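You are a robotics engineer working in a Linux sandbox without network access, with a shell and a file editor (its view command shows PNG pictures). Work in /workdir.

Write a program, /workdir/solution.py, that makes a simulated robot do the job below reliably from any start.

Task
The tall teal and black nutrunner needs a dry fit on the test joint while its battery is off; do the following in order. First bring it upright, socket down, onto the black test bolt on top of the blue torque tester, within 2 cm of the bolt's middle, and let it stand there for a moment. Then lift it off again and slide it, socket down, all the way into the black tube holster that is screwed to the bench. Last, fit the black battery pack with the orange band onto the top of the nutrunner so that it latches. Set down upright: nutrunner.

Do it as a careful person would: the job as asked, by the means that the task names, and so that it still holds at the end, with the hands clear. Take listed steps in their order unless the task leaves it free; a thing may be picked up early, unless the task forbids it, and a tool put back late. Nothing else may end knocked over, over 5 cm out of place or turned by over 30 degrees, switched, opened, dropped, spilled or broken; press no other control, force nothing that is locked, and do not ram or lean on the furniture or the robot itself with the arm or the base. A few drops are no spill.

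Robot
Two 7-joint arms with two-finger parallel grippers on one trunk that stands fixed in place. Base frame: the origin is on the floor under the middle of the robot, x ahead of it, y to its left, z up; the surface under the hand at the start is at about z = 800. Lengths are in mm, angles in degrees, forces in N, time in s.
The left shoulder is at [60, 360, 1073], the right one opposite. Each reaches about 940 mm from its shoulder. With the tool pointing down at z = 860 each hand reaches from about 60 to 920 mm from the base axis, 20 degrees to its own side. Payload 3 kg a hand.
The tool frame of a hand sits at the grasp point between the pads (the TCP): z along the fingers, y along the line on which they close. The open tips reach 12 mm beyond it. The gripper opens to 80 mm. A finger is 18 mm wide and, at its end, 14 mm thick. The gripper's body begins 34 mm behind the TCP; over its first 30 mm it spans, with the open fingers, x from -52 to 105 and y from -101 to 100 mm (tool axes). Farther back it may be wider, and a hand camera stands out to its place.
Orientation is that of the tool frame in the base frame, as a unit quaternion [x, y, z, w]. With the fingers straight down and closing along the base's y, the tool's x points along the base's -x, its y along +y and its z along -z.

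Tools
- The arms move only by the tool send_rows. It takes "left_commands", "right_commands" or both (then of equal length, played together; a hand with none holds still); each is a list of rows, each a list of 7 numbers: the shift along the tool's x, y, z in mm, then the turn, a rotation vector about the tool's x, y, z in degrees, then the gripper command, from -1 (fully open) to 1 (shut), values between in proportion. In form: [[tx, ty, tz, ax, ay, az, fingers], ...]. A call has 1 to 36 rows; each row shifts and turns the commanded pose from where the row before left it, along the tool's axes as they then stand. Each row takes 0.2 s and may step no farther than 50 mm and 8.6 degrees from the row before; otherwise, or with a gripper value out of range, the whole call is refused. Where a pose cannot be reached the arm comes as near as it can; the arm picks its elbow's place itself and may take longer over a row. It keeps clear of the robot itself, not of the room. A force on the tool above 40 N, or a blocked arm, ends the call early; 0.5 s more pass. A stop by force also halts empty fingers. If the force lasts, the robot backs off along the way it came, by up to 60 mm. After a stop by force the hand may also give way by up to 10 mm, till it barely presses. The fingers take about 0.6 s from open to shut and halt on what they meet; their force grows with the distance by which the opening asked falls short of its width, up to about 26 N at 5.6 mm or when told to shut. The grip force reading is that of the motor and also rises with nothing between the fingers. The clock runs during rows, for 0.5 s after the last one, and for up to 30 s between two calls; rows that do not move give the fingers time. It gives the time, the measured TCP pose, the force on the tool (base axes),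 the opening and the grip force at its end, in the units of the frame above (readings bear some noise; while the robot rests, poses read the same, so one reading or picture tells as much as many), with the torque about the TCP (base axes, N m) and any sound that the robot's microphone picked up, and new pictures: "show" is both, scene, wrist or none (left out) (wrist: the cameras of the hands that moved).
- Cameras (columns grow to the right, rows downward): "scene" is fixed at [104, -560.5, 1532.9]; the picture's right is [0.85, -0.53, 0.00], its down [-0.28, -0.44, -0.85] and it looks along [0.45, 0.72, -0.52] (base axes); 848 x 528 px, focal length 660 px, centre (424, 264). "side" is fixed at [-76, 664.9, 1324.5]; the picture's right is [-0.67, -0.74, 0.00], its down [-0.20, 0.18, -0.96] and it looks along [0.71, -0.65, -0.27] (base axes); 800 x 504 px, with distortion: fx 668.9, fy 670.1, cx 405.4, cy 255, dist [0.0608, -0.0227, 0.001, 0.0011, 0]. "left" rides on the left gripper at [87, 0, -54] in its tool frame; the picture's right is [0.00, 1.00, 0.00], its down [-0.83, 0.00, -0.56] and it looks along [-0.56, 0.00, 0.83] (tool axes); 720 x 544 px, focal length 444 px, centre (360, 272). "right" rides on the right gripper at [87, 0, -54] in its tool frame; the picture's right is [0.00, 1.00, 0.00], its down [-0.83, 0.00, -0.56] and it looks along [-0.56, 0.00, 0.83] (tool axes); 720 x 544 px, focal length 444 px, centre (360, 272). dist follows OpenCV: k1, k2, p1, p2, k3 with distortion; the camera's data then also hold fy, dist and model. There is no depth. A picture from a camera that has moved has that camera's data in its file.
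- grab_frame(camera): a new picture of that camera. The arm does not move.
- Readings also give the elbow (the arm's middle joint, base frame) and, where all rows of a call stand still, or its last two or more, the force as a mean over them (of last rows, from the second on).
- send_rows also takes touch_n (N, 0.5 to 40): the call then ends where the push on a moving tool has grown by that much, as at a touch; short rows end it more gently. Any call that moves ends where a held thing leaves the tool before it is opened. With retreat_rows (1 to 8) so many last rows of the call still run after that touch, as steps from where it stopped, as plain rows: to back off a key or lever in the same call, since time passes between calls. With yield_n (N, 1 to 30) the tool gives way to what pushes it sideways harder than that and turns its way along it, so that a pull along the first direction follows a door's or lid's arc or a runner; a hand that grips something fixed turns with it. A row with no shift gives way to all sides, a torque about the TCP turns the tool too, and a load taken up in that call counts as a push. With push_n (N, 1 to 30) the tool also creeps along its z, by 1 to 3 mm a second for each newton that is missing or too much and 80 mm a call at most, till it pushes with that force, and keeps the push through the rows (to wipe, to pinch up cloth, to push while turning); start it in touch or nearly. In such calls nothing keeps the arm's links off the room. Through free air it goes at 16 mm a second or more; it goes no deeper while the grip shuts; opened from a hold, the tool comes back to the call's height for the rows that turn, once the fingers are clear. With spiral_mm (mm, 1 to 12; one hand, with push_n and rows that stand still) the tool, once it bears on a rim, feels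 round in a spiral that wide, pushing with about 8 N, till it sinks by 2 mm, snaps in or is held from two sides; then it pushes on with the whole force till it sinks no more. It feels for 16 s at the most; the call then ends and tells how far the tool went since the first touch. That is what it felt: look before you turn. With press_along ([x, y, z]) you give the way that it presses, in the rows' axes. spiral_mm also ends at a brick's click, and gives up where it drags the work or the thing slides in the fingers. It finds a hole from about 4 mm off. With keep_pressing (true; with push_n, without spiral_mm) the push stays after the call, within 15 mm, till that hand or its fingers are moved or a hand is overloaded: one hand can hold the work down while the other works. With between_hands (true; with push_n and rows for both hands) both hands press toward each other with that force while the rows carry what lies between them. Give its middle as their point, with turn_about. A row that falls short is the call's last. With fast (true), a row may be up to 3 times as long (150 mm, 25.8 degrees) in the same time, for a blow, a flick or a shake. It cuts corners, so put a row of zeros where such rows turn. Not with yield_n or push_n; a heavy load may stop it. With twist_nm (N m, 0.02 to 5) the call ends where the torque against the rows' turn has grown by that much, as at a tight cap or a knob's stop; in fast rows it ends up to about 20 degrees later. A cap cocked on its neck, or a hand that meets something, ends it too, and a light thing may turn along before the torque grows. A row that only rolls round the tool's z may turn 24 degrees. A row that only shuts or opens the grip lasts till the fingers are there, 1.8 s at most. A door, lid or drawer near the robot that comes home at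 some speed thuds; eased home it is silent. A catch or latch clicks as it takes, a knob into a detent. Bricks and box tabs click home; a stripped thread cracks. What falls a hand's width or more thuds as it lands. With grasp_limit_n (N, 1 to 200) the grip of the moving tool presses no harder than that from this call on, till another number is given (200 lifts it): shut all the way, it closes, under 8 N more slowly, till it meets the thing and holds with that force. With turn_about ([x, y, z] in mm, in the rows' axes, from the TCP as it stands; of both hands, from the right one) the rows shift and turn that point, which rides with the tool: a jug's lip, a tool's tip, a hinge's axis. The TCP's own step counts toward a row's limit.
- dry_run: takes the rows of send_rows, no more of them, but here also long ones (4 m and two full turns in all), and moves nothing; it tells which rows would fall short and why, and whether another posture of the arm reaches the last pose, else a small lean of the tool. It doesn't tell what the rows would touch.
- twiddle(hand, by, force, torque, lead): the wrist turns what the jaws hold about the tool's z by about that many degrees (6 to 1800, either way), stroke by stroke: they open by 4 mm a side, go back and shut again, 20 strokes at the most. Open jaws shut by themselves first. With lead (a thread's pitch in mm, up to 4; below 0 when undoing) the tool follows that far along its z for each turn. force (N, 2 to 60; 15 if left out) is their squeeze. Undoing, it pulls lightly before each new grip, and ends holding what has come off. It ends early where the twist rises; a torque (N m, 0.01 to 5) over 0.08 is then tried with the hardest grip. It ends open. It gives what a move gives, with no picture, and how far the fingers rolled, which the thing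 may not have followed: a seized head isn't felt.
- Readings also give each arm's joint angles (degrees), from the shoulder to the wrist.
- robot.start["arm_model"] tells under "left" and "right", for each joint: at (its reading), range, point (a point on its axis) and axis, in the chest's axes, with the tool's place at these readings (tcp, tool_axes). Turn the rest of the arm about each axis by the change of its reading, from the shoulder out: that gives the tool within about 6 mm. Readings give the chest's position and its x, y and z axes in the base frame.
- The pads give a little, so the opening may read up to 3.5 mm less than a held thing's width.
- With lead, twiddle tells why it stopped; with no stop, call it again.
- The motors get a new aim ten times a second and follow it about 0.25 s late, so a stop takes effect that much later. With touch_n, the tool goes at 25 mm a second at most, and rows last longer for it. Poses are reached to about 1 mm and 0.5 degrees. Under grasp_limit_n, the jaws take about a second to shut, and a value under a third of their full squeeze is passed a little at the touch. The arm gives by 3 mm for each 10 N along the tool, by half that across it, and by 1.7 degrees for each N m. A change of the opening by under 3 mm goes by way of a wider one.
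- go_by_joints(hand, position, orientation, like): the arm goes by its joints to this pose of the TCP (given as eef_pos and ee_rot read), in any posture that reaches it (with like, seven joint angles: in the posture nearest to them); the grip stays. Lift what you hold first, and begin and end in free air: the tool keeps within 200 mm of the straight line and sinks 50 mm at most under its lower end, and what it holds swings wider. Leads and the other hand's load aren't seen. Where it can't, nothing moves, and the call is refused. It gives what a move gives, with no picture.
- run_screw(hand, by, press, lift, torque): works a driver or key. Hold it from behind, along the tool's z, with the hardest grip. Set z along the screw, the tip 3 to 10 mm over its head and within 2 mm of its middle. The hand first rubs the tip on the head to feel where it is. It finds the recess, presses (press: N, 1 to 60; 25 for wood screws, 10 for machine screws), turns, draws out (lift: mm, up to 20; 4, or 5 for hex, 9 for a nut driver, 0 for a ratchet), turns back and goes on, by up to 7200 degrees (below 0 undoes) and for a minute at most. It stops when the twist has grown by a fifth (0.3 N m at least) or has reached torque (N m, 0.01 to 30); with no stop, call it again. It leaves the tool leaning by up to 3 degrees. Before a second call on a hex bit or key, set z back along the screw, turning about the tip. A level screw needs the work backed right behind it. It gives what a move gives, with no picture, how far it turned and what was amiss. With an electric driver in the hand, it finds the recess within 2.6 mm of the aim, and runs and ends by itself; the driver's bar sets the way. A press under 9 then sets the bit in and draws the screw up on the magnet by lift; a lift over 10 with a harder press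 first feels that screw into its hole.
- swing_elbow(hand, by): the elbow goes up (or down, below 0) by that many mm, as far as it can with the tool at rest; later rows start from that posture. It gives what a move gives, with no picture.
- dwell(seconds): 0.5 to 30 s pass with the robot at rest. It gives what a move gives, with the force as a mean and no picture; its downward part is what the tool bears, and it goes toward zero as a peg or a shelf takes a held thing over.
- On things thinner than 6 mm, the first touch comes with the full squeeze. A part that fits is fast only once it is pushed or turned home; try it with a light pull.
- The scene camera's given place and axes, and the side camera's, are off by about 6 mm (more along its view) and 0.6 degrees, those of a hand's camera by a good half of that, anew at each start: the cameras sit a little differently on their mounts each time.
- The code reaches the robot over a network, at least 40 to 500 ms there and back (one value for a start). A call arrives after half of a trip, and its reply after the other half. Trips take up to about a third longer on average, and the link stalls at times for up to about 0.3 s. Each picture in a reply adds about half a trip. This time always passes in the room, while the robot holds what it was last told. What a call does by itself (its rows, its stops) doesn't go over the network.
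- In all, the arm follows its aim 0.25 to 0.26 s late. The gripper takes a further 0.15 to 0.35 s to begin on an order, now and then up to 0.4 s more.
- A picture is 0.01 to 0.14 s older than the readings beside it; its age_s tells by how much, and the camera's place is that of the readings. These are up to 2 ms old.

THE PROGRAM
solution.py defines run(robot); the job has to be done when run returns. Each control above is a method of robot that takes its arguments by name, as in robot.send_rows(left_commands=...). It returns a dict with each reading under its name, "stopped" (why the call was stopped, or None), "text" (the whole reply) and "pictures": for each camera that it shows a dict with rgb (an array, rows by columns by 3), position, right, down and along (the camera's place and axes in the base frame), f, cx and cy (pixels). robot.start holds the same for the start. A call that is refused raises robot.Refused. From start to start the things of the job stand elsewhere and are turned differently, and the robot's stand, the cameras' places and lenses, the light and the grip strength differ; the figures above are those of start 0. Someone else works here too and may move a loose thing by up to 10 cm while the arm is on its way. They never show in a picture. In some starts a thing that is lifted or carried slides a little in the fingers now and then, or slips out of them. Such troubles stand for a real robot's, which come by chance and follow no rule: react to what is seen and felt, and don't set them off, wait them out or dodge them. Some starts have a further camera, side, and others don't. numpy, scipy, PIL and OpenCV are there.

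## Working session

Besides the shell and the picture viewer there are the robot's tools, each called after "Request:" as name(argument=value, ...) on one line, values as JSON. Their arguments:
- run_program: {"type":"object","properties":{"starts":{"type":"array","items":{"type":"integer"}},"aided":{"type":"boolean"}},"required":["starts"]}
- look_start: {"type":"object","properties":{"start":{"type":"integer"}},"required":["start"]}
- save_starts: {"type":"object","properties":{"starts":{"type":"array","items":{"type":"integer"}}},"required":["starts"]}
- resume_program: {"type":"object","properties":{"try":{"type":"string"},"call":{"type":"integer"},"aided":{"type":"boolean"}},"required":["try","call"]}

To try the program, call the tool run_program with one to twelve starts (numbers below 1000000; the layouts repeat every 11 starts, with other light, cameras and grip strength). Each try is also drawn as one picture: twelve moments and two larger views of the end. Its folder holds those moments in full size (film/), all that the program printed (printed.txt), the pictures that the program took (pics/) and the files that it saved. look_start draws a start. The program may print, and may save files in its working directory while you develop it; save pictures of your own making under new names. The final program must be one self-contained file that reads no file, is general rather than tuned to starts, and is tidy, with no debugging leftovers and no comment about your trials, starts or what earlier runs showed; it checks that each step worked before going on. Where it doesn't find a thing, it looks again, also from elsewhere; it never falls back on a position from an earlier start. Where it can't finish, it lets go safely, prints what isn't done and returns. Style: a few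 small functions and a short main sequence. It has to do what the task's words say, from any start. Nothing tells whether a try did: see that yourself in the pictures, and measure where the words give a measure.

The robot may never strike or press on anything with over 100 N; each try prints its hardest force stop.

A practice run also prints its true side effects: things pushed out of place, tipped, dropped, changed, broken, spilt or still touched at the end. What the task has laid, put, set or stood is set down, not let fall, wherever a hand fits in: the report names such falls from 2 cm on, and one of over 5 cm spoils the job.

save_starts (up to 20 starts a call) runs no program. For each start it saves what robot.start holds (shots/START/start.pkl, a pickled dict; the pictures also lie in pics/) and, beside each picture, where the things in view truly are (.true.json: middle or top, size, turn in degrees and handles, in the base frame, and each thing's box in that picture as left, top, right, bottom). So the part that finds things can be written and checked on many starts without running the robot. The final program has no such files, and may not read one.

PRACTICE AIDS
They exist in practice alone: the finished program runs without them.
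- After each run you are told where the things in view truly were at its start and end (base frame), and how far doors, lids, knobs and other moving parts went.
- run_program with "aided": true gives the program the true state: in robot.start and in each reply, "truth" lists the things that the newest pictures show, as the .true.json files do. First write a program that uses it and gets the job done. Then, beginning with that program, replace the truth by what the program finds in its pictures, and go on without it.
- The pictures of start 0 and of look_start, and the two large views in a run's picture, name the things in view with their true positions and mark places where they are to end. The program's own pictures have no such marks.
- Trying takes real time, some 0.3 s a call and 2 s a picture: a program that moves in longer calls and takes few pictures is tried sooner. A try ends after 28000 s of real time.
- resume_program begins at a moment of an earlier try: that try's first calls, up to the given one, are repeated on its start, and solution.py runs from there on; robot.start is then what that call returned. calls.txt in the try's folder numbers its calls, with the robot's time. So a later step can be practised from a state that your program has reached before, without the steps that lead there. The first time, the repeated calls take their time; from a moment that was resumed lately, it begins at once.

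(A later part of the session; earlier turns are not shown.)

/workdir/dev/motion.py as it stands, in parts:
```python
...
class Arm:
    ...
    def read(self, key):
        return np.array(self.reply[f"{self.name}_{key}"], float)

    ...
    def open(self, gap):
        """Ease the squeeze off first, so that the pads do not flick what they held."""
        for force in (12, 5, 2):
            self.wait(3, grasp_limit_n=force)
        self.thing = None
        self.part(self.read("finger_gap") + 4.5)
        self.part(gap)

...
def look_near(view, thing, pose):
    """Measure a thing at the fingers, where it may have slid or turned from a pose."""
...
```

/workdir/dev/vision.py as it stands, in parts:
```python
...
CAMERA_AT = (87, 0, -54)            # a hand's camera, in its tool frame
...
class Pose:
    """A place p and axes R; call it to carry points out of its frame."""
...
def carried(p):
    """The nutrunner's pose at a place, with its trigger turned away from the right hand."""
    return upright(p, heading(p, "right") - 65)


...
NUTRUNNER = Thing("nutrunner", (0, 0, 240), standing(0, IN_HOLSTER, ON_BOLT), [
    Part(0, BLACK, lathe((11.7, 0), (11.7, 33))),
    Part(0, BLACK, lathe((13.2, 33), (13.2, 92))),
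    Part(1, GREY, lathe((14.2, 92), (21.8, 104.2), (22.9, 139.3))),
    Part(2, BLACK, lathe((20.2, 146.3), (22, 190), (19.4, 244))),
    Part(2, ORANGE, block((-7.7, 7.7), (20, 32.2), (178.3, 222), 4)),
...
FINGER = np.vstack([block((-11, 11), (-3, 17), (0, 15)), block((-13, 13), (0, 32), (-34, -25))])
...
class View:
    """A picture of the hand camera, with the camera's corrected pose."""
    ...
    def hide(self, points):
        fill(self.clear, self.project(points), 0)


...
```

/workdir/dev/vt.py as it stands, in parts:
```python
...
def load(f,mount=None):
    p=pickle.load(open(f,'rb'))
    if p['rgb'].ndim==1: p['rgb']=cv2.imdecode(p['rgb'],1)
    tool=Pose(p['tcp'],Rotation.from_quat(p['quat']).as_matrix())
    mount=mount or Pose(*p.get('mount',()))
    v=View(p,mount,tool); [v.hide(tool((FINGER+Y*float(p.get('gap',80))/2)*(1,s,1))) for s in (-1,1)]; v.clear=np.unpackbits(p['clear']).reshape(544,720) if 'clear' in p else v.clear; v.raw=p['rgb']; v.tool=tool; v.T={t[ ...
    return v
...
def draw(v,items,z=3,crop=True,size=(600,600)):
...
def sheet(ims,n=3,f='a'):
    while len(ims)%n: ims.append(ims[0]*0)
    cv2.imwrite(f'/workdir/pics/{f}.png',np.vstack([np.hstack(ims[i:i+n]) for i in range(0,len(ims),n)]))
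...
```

Request:
run_program(starts=[211,212,213,214,215,216,217,218,219,220,221])

```text
start 211: the program ran to its end; ended at 809 s after 216 calls; force stops 0; side effects: none; picture: runs/046_start211/film.png
truly, at the start (base frame, mm): cordless nutrunner middle [357.0, 190.0, 940.0], turned 133.0 degrees; torque tester middle [630.0, 75.0, 826.0], turned -90.0 degrees; tool holster top [670.0, 220.0, 812.0], turned -90.0 degrees; direction switch middle [341.0, 216.0, 1062.0], slid to 0.0 (shut 0.0, open 12.0); nutrunner trigger middle [337.0, 172.0, 1000.0], slid to -0.0 (shut 0.0, open 6.0); pallet switch middle [625.0, 405.0, 882.0], turned to 0.0 degrees (shut 0.0, open 90.0)
truly, at the end (base frame, mm): cordless nutrunner middle [743.0, 155.0, 842.0], turned 6.0 degrees; torque tester middle [630.0, 75.0, 826.0], turned -90.0 degrees; tool holster top [670.0, 220.0, 812.0], turned -90.0 degrees; left nest clamp middle [655.0, -319.0, 882.0], turned to 0.0 degrees (shut 0.0, open 100.0); seat pan middle [679.0, -560.0, 843.0], turned -90.0 degrees; alignment pin middle [595.0, -250.0, 827.0], turned -70.0 degrees; pallet switch middle [625.0, 405.0, 882.0], turned to 0.0 degrees (shut 0.0, open 90.0); emergency stop button middle [720.0, 390.0, 898.0], slid to -0.0 (shut 0.0, open 8.0); alignment pin middle [595.0, -215.0, 827.0], turned -90.0 degrees; slide switch middle [625.0, 495.0, 882.0], turned to 0.0 degrees (shut 0.0, open 90.0)
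truly, parts that move: direction switch slides from 0 (shut) to 12 (open) mm: 0 at the start, 0 to 6.2 on the way, 6.2 at the end; nutrunner trigger slides from 0 (shut) to 6 (open) mm: -0 at the start, -0 to -0 on the way, -0 at the end; pallet switch turns from 0 (shut) to 90 (open) degrees: 0 at the start, 0 to 0 on the way, 0 at the end; left nest clamp turns from 0 (shut) to 100 (open) degrees: 0 at the start, 0 to 0 on the way, 0 at the end; test bolt turns from 0 (shut) to 790 (open) degrees: 0 at the start, 0 to 5.5 on the way, 5.5 at the end; emergency stop button slides from 0 (shut) to 8 (open) mm: 0 at the start, 0 to 0 on the way, -0 at the end; scanner trigger slides from 0 (shut) to 4 (open) mm: -0 at the start, -0 to -0 on the way, -0 at the end; slide switch turns from 0 (shut) to 90 (open) degrees: 0 at the start, 0 to 0 on the way, 0 at the end
Trouble: the nutrunner is not to be seen at the fingers.
Trouble: the nutrunner is not to be seen.
Trouble: the nutrunner is not to be seen.
Trouble: the nutrunner is not to be seen.
Trouble: the nutrunner is not to be seen.
Trouble: the nutrunner is not to be seen.
Trouble: the nutrunner is not to be seen.
Trouble: the nutrunner is not to be seen.
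Trouble: the nutrunner is not to be seen.
Trouble: the nutrunner is not to be seen.
Trouble: the nutrunner is not to be seen.
Trouble: the nutrunner is not to be seen.
Not done: stand the nutrunner on the test bolt.
Not done: slide the nutrunner into the holster.
Not done: latch the battery onto the nutrunner.

start 212: the program ran to its end; ended at 500 s after 180 calls; force stops 0; side effects: none; picture: runs/046_start212/film.png
truly, at the start (base frame, mm): cordless nutrunner middle [489.0, 30.0, 940.0], turned 113.0 degrees; torque tester middle [730.0, 75.0, 826.0], turned -90.0 degrees; tool holster top [770.0, 220.0, 812.0], turned -90.0 degrees; direction switch middle [483.0, 59.0, 1062.0], slid to 0.0 (shut 0.0, open 12.0); nutrunner trigger middle [464.0, 19.0, 1000.0], slid to -0.0 (shut 0.0, open 6.0); left nest clamp middle [755.0, -319.0, 882.0], turned to 0.0 degrees (shut 0.0, open 100.0); alignment pin middle [695.0, -250.0, 827.0], turned -70.0 degrees; alignment pin middle [695.0, -215.0, 827.0], turned -90.0 degrees; flange bolt middle [695.0, -135.0, 826.0], turned -44.0 degrees; flange bolt middle [730.0, -135.0, 826.0], turned 25.0 degrees; battery pack middle [530.0, -150.0, 826.0], turned -90.0 degrees; flange bolt middle [695.0, -90.0, 826.0], turned -67.0 degrees
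truly, at the end (base frame, mm): cordless nutrunner middle [771.0, 220.0, 955.0], turned -25.0 degrees; torque tester middle [730.0, 75.0, 826.0], turned -90.0 degrees; tool holster top [770.0, 220.0, 812.0], turned -90.0 degrees; battery pack middle [773.0, 221.0, 1121.0], turned -25.0 degrees; direction switch middle [797.0, 203.0, 1077.0], slid to 0.0 (shut 0.0, open 12.0); nutrunner trigger middle [783.0, 245.0, 1015.0], slid to -0.0 (shut 0.0, open 6.0); left nest clamp middle [755.0, -319.0, 882.0], turned to 0.0 degrees (shut 0.0, open 100.0); seat pan middle [779.0, -560.0, 843.0], turned -90.0 degrees; pallet switch middle [725.0, 405.0, 882.0], turned to 0.0 degrees (shut 0.0, open 90.0); alignment pin middle [695.0, -250.0, 827.0], turned -70.0 degrees; emergency stop button middle [820.0, 390.0, 898.0], slid to 0.0 (shut 0.0, open 8.0); test bolt middle [750.0, 75.0, 856.0], turned to 0.0 degrees (shut 0.0, open 790.0); alignment pin middle [695.0, -215.0, 827.0], turned -90.0 degrees
truly, parts that move: direction switch slides from 0 (shut) to 12 (open) mm: 0 at the start, 0 to 0.2 on the way, 0 at the end; nutrunner trigger slides from 0 (shut) to 6 (open) mm: -0 at the start, -0 to -0 on the way, -0 at the end; left nest clamp turns from 0 (shut) to 100 (open) degrees: 0 at the start, 0 to 0 on the way, 0 at the end; test bolt turns from 0 (shut) to 790 (open) degrees: 0 at the start, 0 to 0 on the way, 0 at the end; pallet switch turns from 0 (shut) to 90 (open) degrees: 0 at the start, 0 to 0 on the way, 0 at the end; emergency stop button slides from 0 (shut) to 8 (open) mm: 0 at the start, 0 to 0 on the way, 0 at the end; scanner trigger slides from 0 (shut) to 4 (open) mm: -0 at the start, -0 to -0 on the way, -0 at the end; slide switch turns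 from 0 (shut) to 90 (open) degrees: 0 at the start, 0 to 0 on the way, 0 at the end
Trouble: the battery slipped out of the left hand.
Trouble: the battery slipped out of the left hand.

start 213: the program ran to its end; ended at 439 s after 192 calls; force stops 0; side effects: none; picture: runs/046_start213/film.png
truly, at the start (base frame, mm): cordless nutrunner middle [399.0, 296.0, 940.0], turned -179.0 degrees; torque tester middle [680.0, 125.0, 826.0], turned -90.0 degrees; tool holster top [720.0, 270.0, 812.0], turned -90.0 degrees; direction switch middle [369.0, 302.0, 1062.0], slid to 0.0 (shut 0.0, open 12.0); pallet switch middle [675.0, 455.0, 882.0], turned to 0.0 degrees (shut 0.0, open 90.0); slide switch middle [675.0, 545.0, 882.0], turned to 0.0 degrees (shut 0.0, open 90.0); emergency stop button middle [770.0, 440.0, 898.0], slid to 0.0 (shut 0.0, open 8.0); clamp switch middle [675.0, 635.0, 882.0], turned to 0.0 degrees (shut 0.0, open 90.0)
truly, at the end (base frame, mm): cordless nutrunner middle [720.0, 271.0, 955.0], turned -22.0 degrees; torque tester middle [680.0, 125.0, 826.0], turned -90.0 degrees; tool holster top [720.0, 270.0, 812.0], turned -90.0 degrees; battery pack middle [719.0, 273.0, 1121.0], turned -21.0 degrees; direction switch middle [745.0, 256.0, 1077.0], slid to 0.1 (shut 0.0, open 12.0); nutrunner trigger middle [730.0, 297.0, 1015.0], slid to -0.0 (shut 0.0, open 6.0); seat pan middle [729.0, -510.0, 843.0], turned -90.0 degrees; left nest clamp middle [705.0, -269.0, 882.0], turned to 0.0 degrees (shut 0.0, open 100.0); right nest clamp middle [705.0, -751.0, 882.0], turned to 0.0 degrees (shut 0.0, open 100.0); pallet switch middle [675.0, 455.0, 882.0], turned to 0.0 degrees (shut 0.0, open 90.0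); emergency stop button middle [770.0, 440.0, 898.0], slid to 0.0 (shut 0.0, open 8.0); test bolt middle [700.0, 125.0, 856.0], turned to 0.8 degrees (shut 0.0, open 790.0); alignment pin middle [645.0, -200.0, 827.0], turned -70.0 degrees
truly, parts that move: direction switch slides from 0 (shut) to 12 (open) mm: 0 at the start, 0 to 0.1 on the way, 0.1 at the end; pallet switch turns from 0 (shut) to 90 (open) degrees: 0 at the start, 0 to 0 on the way, 0 at the end; slide switch turns from 0 (shut) to 90 (open) degrees: 0 at the start, 0 to 0 on the way, 0 at the end; emergency stop button slides from 0 (shut) to 8 (open) mm: 0 at the start, 0 to 0 on the way, 0 at the end; clamp switch turns from 0 (shut) to 90 (open) degrees: 0 at the start, 0 to 0 on the way, 0 at the end; left nest clamp turns from 0 (shut) to 100 (open) degrees: 0 at the start, 0 to 0 on the way, 0 at the end; right nest clamp turns from 0 (shut) to 100 (open) degrees: 0 at the start, 0 to 0 on the way, 0 at the end; nutrunner trigger slides from 0 (shut) to 6 (open) mm: -0 at the start, -0 to -0 on the way, -0 at the end

start 214: the program ran to its end; ended at 358 s after 155 calls; force stops 0; side effects: none; picture: runs/046_start214/film.png
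truly, at the start (base frame, mm): cordless nutrunner middle [582.0, 83.0, 940.0], turned 170.0 degrees; torque tester middle [730.0, 125.0, 826.0], turned -90.0 degrees; tool holster top [770.0, 270.0, 812.0], turned -90.0 degrees; direction switch middle [554.0, 94.0, 1062.0], slid to 0.0 (shut 0.0, open 12.0); nutrunner trigger middle [577.0, 56.0, 1000.0], slid to -0.0 (shut 0.0, open 6.0); battery pack middle [530.0, -100.0, 826.0], turned -90.0 degrees; pallet switch middle [725.0, 455.0, 882.0], turned to 0.0 degrees (shut 0.0, open 90.0)
truly, at the end (base frame, mm): cordless nutrunner middle [769.0, 271.0, 955.0], turned -23.0 degrees; torque tester middle [730.0, 125.0, 826.0], turned -90.0 degrees; tool holster top [770.0, 270.0, 812.0], turned -90.0 degrees; battery pack middle [768.0, 273.0, 1121.0], turned -23.0 degrees; direction switch middle [793.0, 255.0, 1077.0], slid to 0.0 (shut 0.0, open 12.0); nutrunner trigger middle [779.0, 296.0, 1015.0], slid to -0.0 (shut 0.0, open 6.0); seat pan middle [779.0, -510.0, 843.0], turned -90.0 degrees; left nest clamp middle [755.0, -269.0, 882.0], turned to 0.0 degrees (shut 0.0, open 100.0); pallet switch middle [725.0, 455.0, 882.0], turned to 0.0 degrees (shut 0.0, open 90.0); right nest clamp middle [755.0, -751.0, 882.0], turned to 0.0 degrees (shut 0.0, open 100.0); test bolt middle [750.0, 125.0, 856.0], turned to -0.0 degrees (shut 0.0, open 790.0); emergency stop button middle [820.0, 440.0, 898.0], slid to 0.0 (shut 0.0, open 8.0); alignment pin middle [695.0, -200.0, 827.0], turned -70.0 degrees
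truly, parts that move: direction switch slides from 0 (shut) to 12 (open) mm: 0 at the start, 0 to 0 on the way, 0 at the end; nutrunner trigger slides from 0 (shut) to 6 (open) mm: -0 at the start, -0 to -0 on the way, -0 at the end; pallet switch turns from 0 (shut) to 90 (open) degrees: 0 at the start, 0 to 0 on the way, 0 at the end; left nest clamp turns from 0 (shut) to 100 (open) degrees: 0 at the start, 0 to 0 on the way, 0 at the end; right nest clamp turns from 0 (shut) to 100 (open) degrees: 0 at the start, 0 to 0 on the way, 0 at the end; test bolt turns from 0 (shut) to 790 (open) degrees: 0 at the start, 0 to 0 on the way, -0 at the end; emergency stop button slides from 0 (shut) to 8 (open) mm: 0 at the start, 0 to 0 on the way, 0 at the end; scanner trigger slides from 0 (shut) to 4 (open) mm: -0 at the start, -0 to -0 on the way, -0 at the end

start 215: the program ran to its end; ended at 422 s after 169 calls; force stops 0; side effects: none; picture: runs/046_start215/film.png
truly, at the start (base frame, mm): cordless nutrunner middle [490.0, -26.0, 940.0], turned 139.0 degrees; torque tester middle [680.0, 25.0, 826.0], turned -90.0 degrees; tool holster top [720.0, 170.0, 812.0], turned -90.0 degrees; direction switch middle [471.0, -2.0, 1062.0], slid to 0.0 (shut 0.0, open 12.0); nutrunner trigger middle [472.0, -47.0, 1000.0], slid to -0.0 (shut 0.0, open 6.0); left nest clamp middle [705.0, -369.0, 882.0], turned to 0.0 degrees (shut 0.0, open 100.0); battery pack middle [480.0, -200.0, 826.0], turned -90.0 degrees; alignment pin middle [645.0, -300.0, 827.0], turned -70.0 degrees; alignment pin middle [645.0, -265.0, 827.0], turned -90.0 degrees; flange bolt middle [645.0, -185.0, 826.0], turned -44.0 degrees; pallet switch middle [675.0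, 355.0, 882.0], turned to 0.0 degrees (shut 0.0, open 90.0)
truly, at the end (base frame, mm): cordless nutrunner middle [719.0, 171.0, 956.0], turned -26.0 degrees; torque tester middle [680.0, 25.0, 826.0], turned -90.0 degrees; tool holster top [720.0, 170.0, 812.0], turned -90.0 degrees; battery pack middle [718.0, 173.0, 1122.0], turned -26.0 degrees; nutrunner trigger middle [731.0, 196.0, 1016.0], slid to -0.0 (shut 0.0, open 6.0); left nest clamp middle [705.0, -369.0, 882.0], turned to 0.0 degrees (shut 0.0, open 100.0); seat pan middle [729.0, -610.0, 843.0], turned -90.0 degrees; alignment pin middle [645.0, -300.0, 827.0], turned -70.0 degrees; alignment pin middle [645.0, -265.0, 827.0], turned -90.0 degrees; emergency stop button middle [770.0, 340.0, 898.0], slid to 0.0 (shut 0.0, open 8.0); test bolt middle [700.0, 25.0, 856.0], turned to -0.0 degrees (shut 0.0, open 790.0); flange bolt middle [645.0, -185.0, 826.0], turned -44.0 degrees; flange bolt middle [680.0, -185.0, 826.0], turned 25.0 degrees
truly, parts that move: direction switch slides from 0 (shut) to 12 (open) mm: 0 at the start, 0 to 0.1 on the way, 0 at the end; nutrunner trigger slides from 0 (shut) to 6 (open) mm: -0 at the start, -0 to -0 on the way, -0 at the end; left nest clamp turns from 0 (shut) to 100 (open) degrees: 0 at the start, 0 to 0 on the way, 0 at the end; pallet switch turns from 0 (shut) to 90 (open) degrees: 0 at the start, 0 to 0 on the way, 0 at the end; test bolt turns from 0 (shut) to 790 (open) degrees: 0 at the start, 0 to 0 on the way, -0 at the end; emergency stop button slides from 0 (shut) to 8 (open) mm: 0 at the start, 0 to 0 on the way, 0 at the end; scanner trigger slides from 0 (shut) to 4 (open) mm: -0 at the start, -0 to -0 on the way, -0 at the end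; slide switch turns from 0 (shut) to 90 (open) degrees: 0 at the start, 0 to 0 on the way, 0 at the end
Trouble: the battery slipped out of the left hand.

start 216: the program ran to its end; ended at 354 s after 146 calls; force stops 0; side effects: none; picture: runs/046_start216/film.png
truly, at the start (base frame, mm): cordless nutrunner middle [444.0, 192.0, 940.0], turned -100.0 degrees; torque tester middle [680.0, 75.0, 826.0], turned -90.0 degrees; tool holster top [720.0, 220.0, 812.0], turned -90.0 degrees; nutrunner trigger middle [471.0, 187.0, 1000.0], slid to -0.0 (shut 0.0, open 6.0); pallet switch middle [675.0, 405.0, 882.0], turned to 0.0 degrees (shut 0.0, open 90.0); slide switch middle [675.0, 495.0, 882.0], turned to 0.0 degrees (shut 0.0, open 90.0); flange bolt middle [645.0, -135.0, 826.0], turned -44.0 degrees; left nest clamp middle [705.0, -320.0, 882.0], turned to 0.0 degrees (shut 0.0, open 100.0); flange bolt middle [645.0, -90.0, 826.0], turned -67.0 degrees; flange bolt middle [680.0, -135.0, 826.0], turned 25.0 degrees; flange bolt middle [680.0, -90.0, 826.0], turned 2.0 degrees; flange bolt middle [645.0, -45.0, 826.0], turned -90.0 degrees; flange bolt middle [715.0, -90.0, 826.0], turned 71.0 degrees; flange bolt middle [680.0, -45.0, 826.0], turned -21.0 degrees; alignment pin middle [645.0, -215.0, 827.0], turned -90.0 degrees; emergency stop button middle [770.0, 390.0, 898.0], slid to 0.0 (shut 0.0, open 8.0)
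truly, at the end (base frame, mm): cordless nutrunner middle [721.0, 221.0, 955.0], turned -23.0 degrees; torque tester middle [680.0, 75.0, 826.0], turned -90.0 degrees; tool holster top [720.0, 220.0, 812.0], turned -90.0 degrees; battery pack middle [722.0, 223.0, 1121.0], turned -23.0 degrees; direction switch middle [746.0, 206.0, 1077.0], slid to 0.0 (shut 0.0, open 12.0); nutrunner trigger middle [732.0, 247.0, 1014.0], slid to -0.0 (shut 0.0, open 6.0); left nest clamp middle [705.0, -320.0, 882.0], turned to 0.0 degrees (shut 0.0, open 100.0); seat pan middle [729.0, -560.0, 843.0], turned -90.0 degrees; alignment pin middle [645.0, -250.0, 827.0], turned -70.0 degrees; pallet switch middle [675.0, 405.0, 882.0], turned to 0.0 degrees (shut 0.0, open 90.0); alignment pin middle [645.0, -215.0, 827.0], turned -90.0 degrees; emergency stop button middle [770.0, 390.0, 898.0], slid to 0.0 (shut 0.0, open 8.0); test bolt middle [700.0, 75.0, 856.0], turned to -0.0 degrees (shut 0.0, open 790.0); right nest clamp middle [705.0, -801.0, 882.0], turned to 0.0 degrees (shut 0.0, open 100.0)
truly, parts that move: nutrunner trigger slides from 0 (shut) to 6 (open) mm: -0 at the start, -0 to -0 on the way, -0 at the end; pallet switch turns from 0 (shut) to 90 (open) degrees: 0 at the start, 0 to 0 on the way, 0 at the end; slide switch turns from 0 (shut) to 90 (open) degrees: 0 at the start, 0 to 0 on the way, 0 at the end; left nest clamp turns from 0 (shut) to 100 (open) degrees: 0 at the start, 0 to 0 on the way, 0 at the end; emergency stop button slides from 0 (shut) to 8 (open) mm: 0 at the start, 0 to 0 on the way, 0 at the end; clamp switch turns from 0 (shut) to 90 (open) degrees: 0 at the start, 0 to 0 on the way, 0 at the end; right nest clamp turns from 0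 (shut) to 100 (open) degrees: 0 at the start, 0 to 0 on the way, 0 at the end; reset button slides from 0 (shut) to 4 (open) mm: -0 at the start, -0 to -0 on the way, -0 at the end

start 217: the program ran to its end; ended at 516 s after 193 calls; force stops 0; side effects: none; picture: runs/046_start217/film.png
truly, at the start (base frame, mm): cordless nutrunner middle [450.0, -23.0, 940.0], turned 119.0 degrees; torque tester middle [680.0, 75.0, 826.0], turned -90.0 degrees; tool holster top [720.0, 220.0, 812.0], turned -90.0 degrees; direction switch middle [441.0, 6.0, 1062.0], slid to 0.0 (shut 0.0, open 12.0); nutrunner trigger middle [426.0, -36.0, 1000.0], slid to -0.0 (shut 0.0, open 6.0); left nest clamp middle [705.0, -319.0, 882.0], turned to 0.0 degrees (shut 0.0, open 100.0); flange bolt middle [645.0, -135.0, 826.0], turned -44.0 degrees; flange bolt middle [680.0, -135.0, 826.0], turned 25.0 degrees; alignment pin middle [645.0, -215.0, 827.0], turned -90.0 degrees; flange bolt middle [645.0, -90.0, 826.0], turned -67.0 degrees; alignment pin middle [645.0, -250.0, 827.0], turned -70.0 degrees; flange bolt middle [680.0, -90.0, 826.0], turned 2.0 degrees; battery pack middle [480.0, -150.0, 826.0], turned -90.0 degrees; flange bolt middle [715.0, -90.0, 826.0], turned 71.0 degrees; flange bolt middle [645.0, -45.0, 826.0], turned -90.0 degrees; bolt tray middle [680.0, -90.0, 818.0], turned -90.0 degrees
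truly, at the end (base frame, mm): cordless nutrunner middle [721.0, 221.0, 955.0], turned -24.0 degrees; torque tester middle [680.0, 75.0, 826.0], turned -90.0 degrees; tool holster top [720.0, 220.0, 812.0], turned -90.0 degrees; battery pack middle [723.0, 222.0, 1121.0], turned -24.0 degrees; direction switch middle [747.0, 205.0, 1077.0], slid to 0.4 (shut 0.0, open 12.0); nutrunner trigger middle [733.0, 246.0, 1015.0], slid to -0.0 (shut 0.0, open 6.0); left nest clamp middle [705.0, -319.0, 882.0], turned to 0.0 degrees (shut 0.0, open 100.0); seat pan middle [729.0, -560.0, 843.0], turned -90.0 degrees; alignment pin middle [645.0, -250.0, 827.0], turned -70.0 degrees; pallet switch middle [675.0, 405.0, 882.0], turned to 0.0 degrees (shut 0.0, open 90.0); alignment pin middle [645.0, -215.0, 827.0], turned -90.0 degrees; emergency stop button middle [770.0, 390.0, 898.0], slid to 0.0 (shut 0.0, open 8.0); test bolt middle [700.0, 75.0, 856.0], turned to 0.0 degrees (shut 0.0, open 790.0)
truly, parts that move: direction switch slides from 0 (shut) to 12 (open) mm: 0 at the start, 0 to 0.5 on the way, 0.4 at the end; nutrunner trigger slides from 0 (shut) to 6 (open) mm: -0 at the start, -0 to -0 on the way, -0 at the end; left nest clamp turns from 0 (shut) to 100 (open) degrees: 0 at the start, 0 to 0 on the way, 0 at the end; right nest clamp turns from 0 (shut) to 100 (open) degrees: 0 at the start, 0 to 0 on the way, 0 at the end; test bolt turns from 0 (shut) to 790 (open) degrees: 0 at the start, 0 to 0.1 on the way, 0 at the end; pallet switch turns from 0 (shut) to 90 (open) degrees: 0 at the start, 0 to 0 on the way, 0 at the end; emergency stop button slides from 0 (shut) to 8 (open) mm: 0 at the start, 0 to 0 on the way, 0 at the end; scanner trigger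 slides from 0 (shut) to 4 (open) mm: -0 at the start, -0 to -0 on the way, -0 at the end
Trouble: the nutrunner slipped out of the left hand.

start 218: the program ran to its end; ended at 359 s after 146 calls; force stops 0; side effects: none; picture: runs/046_start218/film.png
truly, at the start (base frame, mm): cordless nutrunner middle [543.0, 344.0, 940.0], turned -151.0 degrees; torque tester middle [730.0, 125.0, 826.0], turned -90.0 degrees; tool holster top [770.0, 270.0, 812.0], turned -90.0 degrees; direction switch middle [514.0, 335.0, 1062.0], slid to 0.0 (shut 0.0, open 12.0); nutrunner trigger middle [556.0, 320.0, 1000.0], slid to -0.0 (shut 0.0, open 6.0); battery pack middle [530.0, -100.0, 826.0], turned -90.0 degrees; flange bolt middle [695.0, 5.0, 826.0], turned -90.0 degrees; flange bolt middle [695.0, -40.0, 826.0], turned -67.0 degrees; flange bolt middle [695.0, -85.0, 826.0], turned -44.0 degrees; flange bolt middle [730.0, 5.0, 826.0], turned -21.0 degrees; flange bolt middle [730.0, -40.0, 826.0], turned 2.0 degrees; flange bolt middle [730.0, -85.0, 826.0], turned 25.0 degrees; test bolt middle [750.0, 125.0, 856.0], turned to 0.0 degrees (shut 0.0, open 790.0); bolt tray middle [730.0, -40.0, 818.0], turned -90.0 degrees; flange bolt middle [765.0, 5.0, 826.0], turned 48.0 degrees; flange bolt middle [765.0, -40.0, 826.0], turned 71.0 degrees
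truly, at the end (base frame, mm): cordless nutrunner middle [770.0, 271.0, 955.0], turned -23.0 degrees; torque tester middle [730.0, 125.0, 826.0], turned -90.0 degrees; tool holster top [770.0, 270.0, 812.0], turned -90.0 degrees; battery pack middle [771.0, 274.0, 1121.0], turned -23.0 degrees; direction switch middle [796.0, 256.0, 1077.0], slid to 0.4 (shut 0.0, open 12.0); nutrunner trigger middle [781.0, 297.0, 1014.0], slid to -0.0 (shut 0.0, open 6.0); seat pan middle [779.0, -510.0, 843.0], turned -90.0 degrees; left nest clamp middle [755.0, -269.0, 882.0], turned to 0.0 degrees (shut 0.0, open 100.0); pallet switch middle [725.0, 455.0, 882.0], turned to 0.0 degrees (shut 0.0, open 90.0); emergency stop button middle [820.0, 440.0, 898.0], slid to 0.0 (shut 0.0, open 8.0); test bolt middle [750.0, 125.0, 856.0], turned to 0.0 degrees (shut 0.0, open 790.0); alignment pin middle [695.0, -200.0, 827.0], turned -70.0 degrees
truly, parts that move: direction switch slides from 0 (shut) to 12 (open) mm: 0 at the start, 0 to 0.4 on the way, 0.4 at the end; nutrunner trigger slides from 0 (shut) to 6 (open) mm: -0 at the start, -0 to -0 on the way, -0 at the end; test bolt turns from 0 (shut) to 790 (open) degrees: 0 at the start, 0 to 0 on the way, 0 at the end; left nest clamp turns from 0 (shut) to 100 (open) degrees: 0 at the start, 0 to 0 on the way, 0 at the end; right nest clamp turns from 0 (shut) to 100 (open) degrees: 0 at the start, 0 to 0 on the way, 0 at the end; pallet switch turns from 0 (shut) to 90 (open) degrees: 0 at the start, 0 to 0 on the way, 0 at the end; emergency stop button slides from 0 (shut) to 8 (open) mm: 0 at the start, 0 to 0 on the way, 0 at the end; scanner trigger slides from 0 (shut) to 4 (open) mm: -0 at the start, -0 to -0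 on the way, -0 at the end

start 219: the program ran to its end; ended at 423 s after 148 calls; force stops 0; side effects: none; picture: runs/046_start219/film.png
truly, at the start (base frame, mm): cordless nutrunner middle [586.0, 94.0, 940.0], turned -107.0 degrees; torque tester middle [680.0, 75.0, 826.0], turned -90.0 degrees; tool holster top [720.0, 220.0, 812.0], turned -90.0 degrees; direction switch middle [572.0, 67.0, 1062.0], slid to 0.0 (shut 0.0, open 12.0); nutrunner trigger middle [612.0, 86.0, 1000.0], slid to -0.0 (shut 0.0, open 6.0); battery pack middle [480.0, -150.0, 826.0], turned -90.0 degrees; flange bolt middle [645.0, -135.0, 826.0], turned -44.0 degrees; flange bolt middle [645.0, -90.0, 826.0], turned -67.0 degrees; flange bolt middle [645.0, -45.0, 826.0], turned -90.0 degrees; flange bolt middle [680.0, -135.0, 826.0], turned 25.0 degrees; flange bolt middle [680.0, -90.0, 826.0], turned 2.0 degrees
truly, at the end (base frame, mm): cordless nutrunner middle [720.0, 221.0, 955.0], turned -23.0 degrees; torque tester middle [680.0, 75.0, 826.0], turned -90.0 degrees; tool holster top [720.0, 220.0, 812.0], turned -90.0 degrees; battery pack middle [720.0, 223.0, 1121.0], turned -23.0 degrees; direction switch middle [745.0, 206.0, 1077.0], slid to 0.1 (shut 0.0, open 12.0); nutrunner trigger middle [731.0, 247.0, 1014.0], slid to -0.0 (shut 0.0, open 6.0); left nest clamp middle [705.0, -320.0, 882.0], turned to 0.0 degrees (shut 0.0, open 100.0); seat pan middle [729.0, -560.0, 843.0], turned -90.0 degrees; pallet switch middle [675.0, 405.0, 882.0], turned to 0.0 degrees (shut 0.0, open 90.0); alignment pin middle [645.0, -215.0, 827.0], turned -90.0 degrees; emergency stop button middle [770.0, 390.0, 898.0], slid to 0.0 (shut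 0.0, open 8.0); test bolt middle [700.0, 75.0, 856.0], turned to -0.0 degrees (shut 0.0, open 790.0)
truly, parts that move: direction switch slides from 0 (shut) to 12 (open) mm: 0 at the start, 0 to 0.2 on the way, 0.1 at the end; nutrunner trigger slides from 0 (shut) to 6 (open) mm: -0 at the start, -0 to -0 on the way, -0 at the end; left nest clamp turns from 0 (shut) to 100 (open) degrees: 0 at the start, 0 to 0 on the way, 0 at the end; test bolt turns from 0 (shut) to 790 (open) degrees: 0 at the start, 0 to 0 on the way, -0 at the end; pallet switch turns from 0 (shut) to 90 (open) degrees: 0 at the start, 0 to 0 on the way, 0 at the end; emergency stop button slides from 0 (shut) to 8 (open) mm: 0 at the start, 0 to 0 on the way, 0 at the end; scanner trigger slides from 0 (shut) to 4 (open) mm: -0 at the start, -0 to -0 on the way, -0 at the end; slide switch turns from 0 (shut) to 90 (open) degrees: 0 at the start, 0 to 0 on the way, 0 at the end

start 220: the program ran to its end; ended at 339 s after 148 calls; force stops 0; side effects: none; picture: runs/046_start220/film.png
truly, at the start (base frame, mm): cordless nutrunner middle [418.0, 140.0, 940.0], turned -103.0 degrees; torque tester middle [680.0, 75.0, 826.0], turned -90.0 degrees; tool holster top [720.0, 220.0, 812.0], turned -90.0 degrees; direction switch middle [405.0, 113.0, 1062.0], slid to 0.0 (shut 0.0, open 12.0); nutrunner trigger middle [444.0, 134.0, 1000.0], slid to -0.0 (shut 0.0, open 6.0)
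truly, at the end (base frame, mm): cordless nutrunner middle [720.0, 221.0, 955.0], turned -25.0 degrees; torque tester middle [680.0, 75.0, 826.0], turned -90.0 degrees; tool holster top [720.0, 220.0, 812.0], turned -90.0 degrees; battery pack middle [721.0, 224.0, 1121.0], turned -25.0 degrees; direction switch middle [745.0, 205.0, 1077.0], slid to 0.1 (shut 0.0, open 12.0); nutrunner trigger middle [732.0, 247.0, 1015.0], slid to -0.0 (shut 0.0, open 6.0); left nest clamp middle [705.0, -320.0, 882.0], turned to 0.0 degrees (shut 0.0, open 100.0); seat pan middle [729.0, -560.0, 843.0], turned -90.0 degrees; alignment pin middle [645.0, -250.0, 827.0], turned -70.0 degrees; pallet switch middle [675.0, 405.0, 882.0], turned to 0.0 degrees (shut 0.0, open 90.0); alignment pin middle [645.0, -215.0, 827.0], turned -90.0 degrees; emergency stop button middle [770.0, 390.0, 898.0], slid to 0.0 (shut 0.0, open 8.0); test bolt middle [700.0, 75.0, 856.0], turned to -0.0 degrees (shut 0.0, open 790.0); right nest clamp middle [705.0, -801.0, 882.0], turned to 0.0 degrees (shut 0.0, open 100.0)
truly, parts that move: direction switch slides from 0 (shut) to 12 (open) mm: 0 at the start, 0 to 0.1 on the way, 0.1 at the end; nutrunner trigger slides from 0 (shut) to 6 (open) mm: -0 at the start, -0 to -0 on the way, -0 at the end; left nest clamp turns from 0 (shut) to 100 (open) degrees: 0 at the start, 0 to 0 on the way, 0 at the end; right nest clamp turns from 0 (shut) to 100 (open) degrees: 0 at the start, 0 to 0 on the way, 0 at the end; test bolt turns from 0 (shut) to 790 (open) degrees: 0 at the start, 0 to 0 on the way, -0 at the end; pallet switch turns from 0 (shut) to 90 (open) degrees: 0 at the start, 0 to 0 on the way, 0 at the end; emergency stop button slides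 from 0 (shut) to 8 (open) mm: 0 at the start, 0 to 0 on the way, 0 at the end; scanner trigger slides from 0 (shut) to 4 (open) mm: -0 at the start, -0 to -0 on the way, -0 at the end

start 221: the program ran to its end; ended at 688 s after 249 calls; force stops 0; side effects: none; picture: runs/046_start221/film.png
truly, at the start (base frame, mm): cordless nutrunner middle [606.0, 155.0, 940.0], turned -34.0 degrees; torque tester middle [680.0, 125.0, 826.0], turned -90.0 degrees; tool holster top [720.0, 270.0, 812.0], turned -90.0 degrees; direction switch middle [627.0, 134.0, 1062.0], slid to 0.0 (shut 0.0, open 12.0); nutrunner trigger middle [621.0, 177.0, 1000.0], slid to -0.0 (shut 0.0, open 6.0); pallet switch middle [675.0, 455.0, 882.0], turned to 0.0 degrees (shut 0.0, open 90.0); emergency stop button middle [770.0, 440.0, 898.0], slid to 0.0 (shut 0.0, open 8.0); flange bolt middle [645.0, -85.0, 826.0], turned -44.0 degrees; flange bolt middle [645.0, -40.0, 826.0], turned -67.0 degrees; battery pack middle [480.0, -100.0, 826.0], turned -90.0 degrees; flange bolt middle [645.0, 5.0, 826.0], turned -90.0 degrees; flange bolt middle [680.0, -85.0, 826.0], turned 25.0 degrees; flange bolt middle [680.0, -40.0, 826.0], turned 2.0 degrees; left nest clamp middle [705.0, -270.0, 882.0], turned to 0.0 degrees (shut 0.0, open 100.0); slide switch middle [675.0, 545.0, 882.0], turned to 0.0 degrees (shut 0.0, open 90.0); flange bolt middle [680.0, 5.0, 826.0], turned -21.0 degrees
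truly, at the end (base frame, mm): cordless nutrunner middle [720.0, 271.0, 954.0], turned -22.0 degrees; torque tester middle [680.0, 125.0, 826.0], turned -90.0 degrees; tool holster top [720.0, 270.0, 812.0], turned -90.0 degrees; battery pack middle [719.0, 273.0, 1120.0], turned -21.0 degrees; direction switch middle [744.0, 256.0, 1076.0], slid to 0.1 (shut 0.0, open 12.0); nutrunner trigger middle [730.0, 297.0, 1014.0], slid to -0.0 (shut 0.0, open 6.0); seat pan middle [729.0, -510.0, 843.0], turned -90.0 degrees; left nest clamp middle [705.0, -270.0, 882.0], turned to 0.0 degrees (shut 0.0, open 100.0); pallet switch middle [675.0, 455.0, 882.0], turned to 0.0 degrees (shut 0.0, open 90.0); emergency stop button middle [770.0, 440.0, 898.0], slid to 0.0 (shut 0.0, open 8.0); test bolt middle [700.0, 125.0, 856.0], turned to 0.0 degrees (shut 0.0, open 790.0); alignment pin middle [645.0, -200.0, 827.0], turned -70.0 degrees
truly, parts that move: direction switch slides from 0 (shut) to 12 (open) mm: 0 at the start, 0 to 0.3 on the way, 0.1 at the end; nutrunner trigger slides from 0 (shut) to 6 (open) mm: -0 at the start, -0 to -0 on the way, -0 at the end; pallet switch turns from 0 (shut) to 90 (open) degrees: 0 at the start, 0 to 0 on the way, 0 at the end; emergency stop button slides from 0 (shut) to 8 (open) mm: 0 at the start, 0 to 0 on the way, 0 at the end; left nest clamp turns from 0 (shut) to 100 (open) degrees: 0 at the start, 0 to 0 on the way, 0 at the end; slide switch turns from 0 (shut) to 90 (open) degrees: 0 at the start, 0 to 0 on the way, 0 at the end; test bolt turns from 0 (shut) to 790 (open) degrees: 0 at the start, 0 to 0 on the way, 0 at the end; scanner trigger slides from 0 (shut) to 4 (open) mm: -0 at the start, -0 to -0 on the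 way, -0 at the end
Trouble: the nutrunner slipped out of the left hand.
Trouble: the battery slipped out of the left hand.
```

```bash
cd /workdir; cp solution.py dev/final_046.py; sed -n 24,75p runs/046_start211/calls.txt | awk '{printf "%s:%s%s ", $1,$2,($4=="send_rows"?"":"("$4")")}'; echo; ls runs/046_start211/pics/*_left.png | head -22 | xargs -n1 basename | tr '\n' ' '; ls runs/046_start211/film
```

```text
24:80.4 25:82.3 26:84.9 27:85.7 28:88.2 29:92.6 30:93.4 31:96.2 32:98.5 33:99.3 34:101.8 35:104.8 36:106.6 37:108.0 38:109.4 39:110.8 40:111.9 41:113.3 42:114.5 43:115.9 44:117.0 45:118.2 46:119.4 47:121.9 48:123.7 49:124.5 50:132.6 51:134.7 52:135.5 53:136.8 54:138.2 55:140.6 56:142.9 57:143.7 58:146.2 59:149.3 60:151.0 61:152.3 62:153.9 63:155.3 64:156.7 65:158.1 66:159.2 67:160.6 68:162.0 69:163.4 70:164.6 71:165.8 72:166.9 73:169.8 74:171.4 75:172.2 
000_left.png 005_left.png 008_left.png 010_left.png 014_left.png 019_left.png 023_left.png 030_left.png 038_left.png 042_left.png 047_left.png 067_left.png 071_left.png 077_left.png 098_left.png 107_left.png 112_left.png 115_left.png 118_left.png 120_left.png 123_left.png 128_left.png 00_0s.png
01_35s.png
02_77s.png
03_99s.png
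04_124s.png
05_158s.png
06_230s.png
07_297s.png
08_373s.png
09_482s.png
10_681s.png
11_809s.png
```

View /workdir/runs/046_start211/film.png

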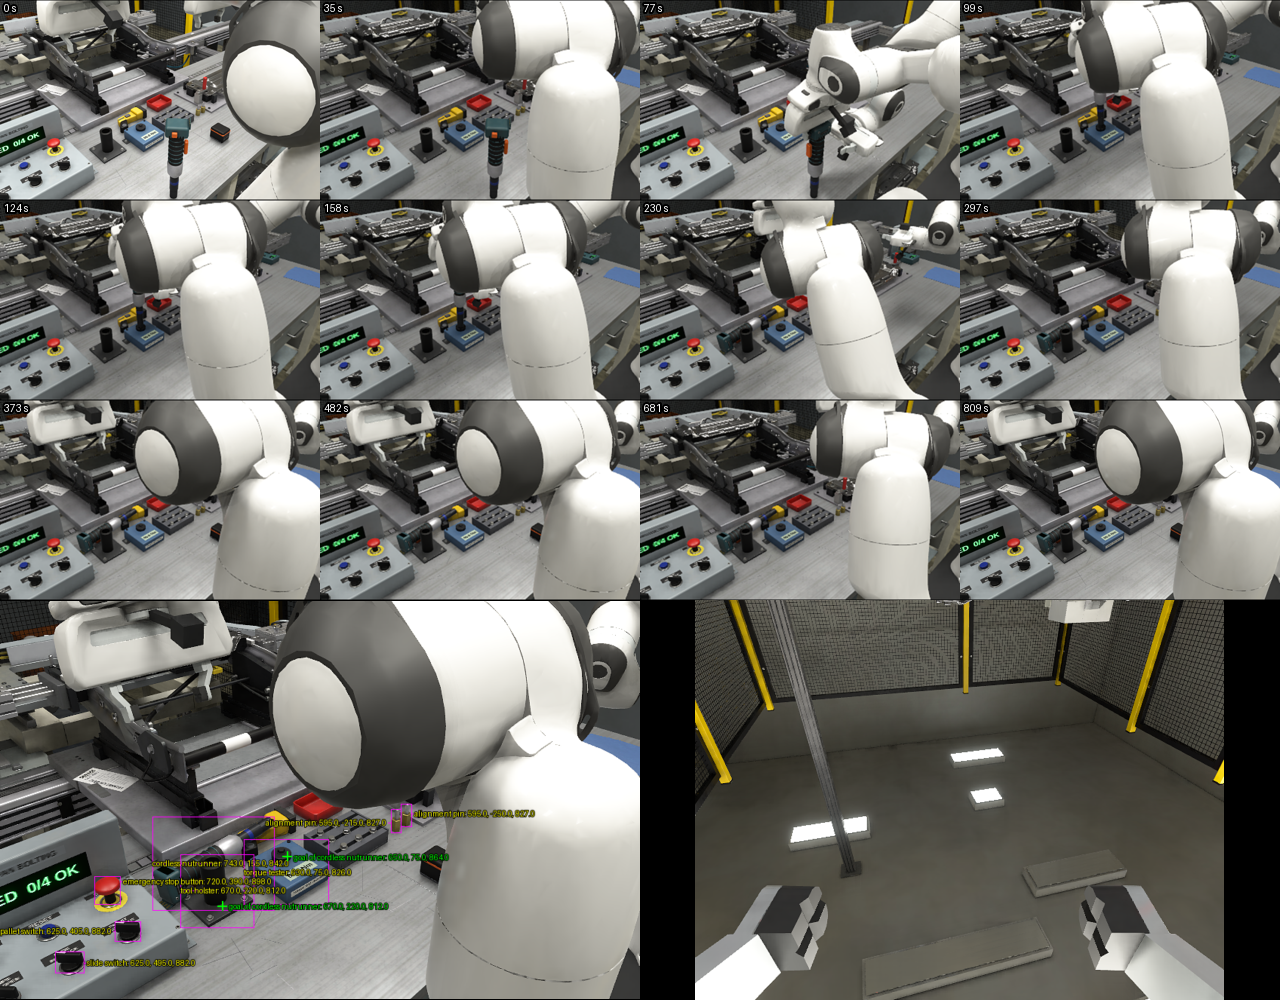

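```bash
cd /workdir; sed -n 76,90p runs/046_start211/calls.txt | awk '{printf "%s:%s%s ", $1,$2,($4=="send_rows"?"":"("$4")")}'; echo; cat >> dev/vt.py <<'E'
CAM=Rotation.from_matrix(np.array([[0,1,0],[-.83,0,-.56],[-.56,0,.83]]).T).as_matrix()
def pic(run,k,gap=80):
    f=glob.glob(f'/workdir/runs/{run}*/pics/{k:03d}_left.json')[0]
    j=json.load(open(f)); R=Rotation.from_matrix(np.c_[j['right'],j['down'],j['along']]).as_matrix()@CAM.T
    tool=Pose(np.array(j['position'])-R@CAMERA_AT,R)
    j['rgb']=cv2.imread(f[:-4]+'png')[:,:,::-1]; v=View(j,Pose(),tool); v.raw=j['rgb']; v.tool=tool
    [v.hide(tool((FINGER+Y*gap/2)*(1,k,1))) for k in (-1,1)]
    return v
E
cat > /tmp/a.py <<'E'
exec(open('/workdir/dev/vt.py').read())
ims=[]
for k in (47,67,71,77,98,107):
    v=pic('046_start211',k,70); print(k,v.tool.p)
    try: p=look_near(v,NUTRUNNER,carried(np.array([650,75,855.+12*(k in(47,77))]))); it=[(NUTRUNNER,p)]
    except Trouble: it=[]
    ims.append(draw(v,it,crop=False,size=(600,453)))
sheet(ims)
E
python /tmp/a.py
```

```text
76:174.1 77:177.3 78:179.0(go_by_joints) 79:180.7 80:183.1 81:186.7(dwell) 82:187.5 83:198.8 84:201.1 85:204.5 86:205.3 87:217.2 88:218.0 89:229.5 90:230.3 
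47 [ 645.89   74.5  1122.49]
   near 0.64 249 [643.96  79.79 861.32] yaw -28.6 tilt 0.6
67 [ 647.06   74.6  1110.54]
   near 0.67 249 [646.88  80.29 850.16] yaw -28.7 tilt 3.3
71 [ 647.14   74.68 1110.54]
   near 0.70 230 [646.9   80.03 849.14] yaw -30.5 tilt 0.4
77 [ 646.02   75.47 1123.6 ]
   near 0.71 204 [647.4   78.99 862.56] yaw -28.6 tilt 0.4
98 [ 645.7    73.73 1110.33]
   near 0.66 249 [646.02  79.82 849.36] yaw -25.4 tilt 0.4
107 [ 646.48   74.01 1165.42]
   near 0.41 249 [703.38  99.2  846.2 ] yaw 1.4 tilt 7.8
```

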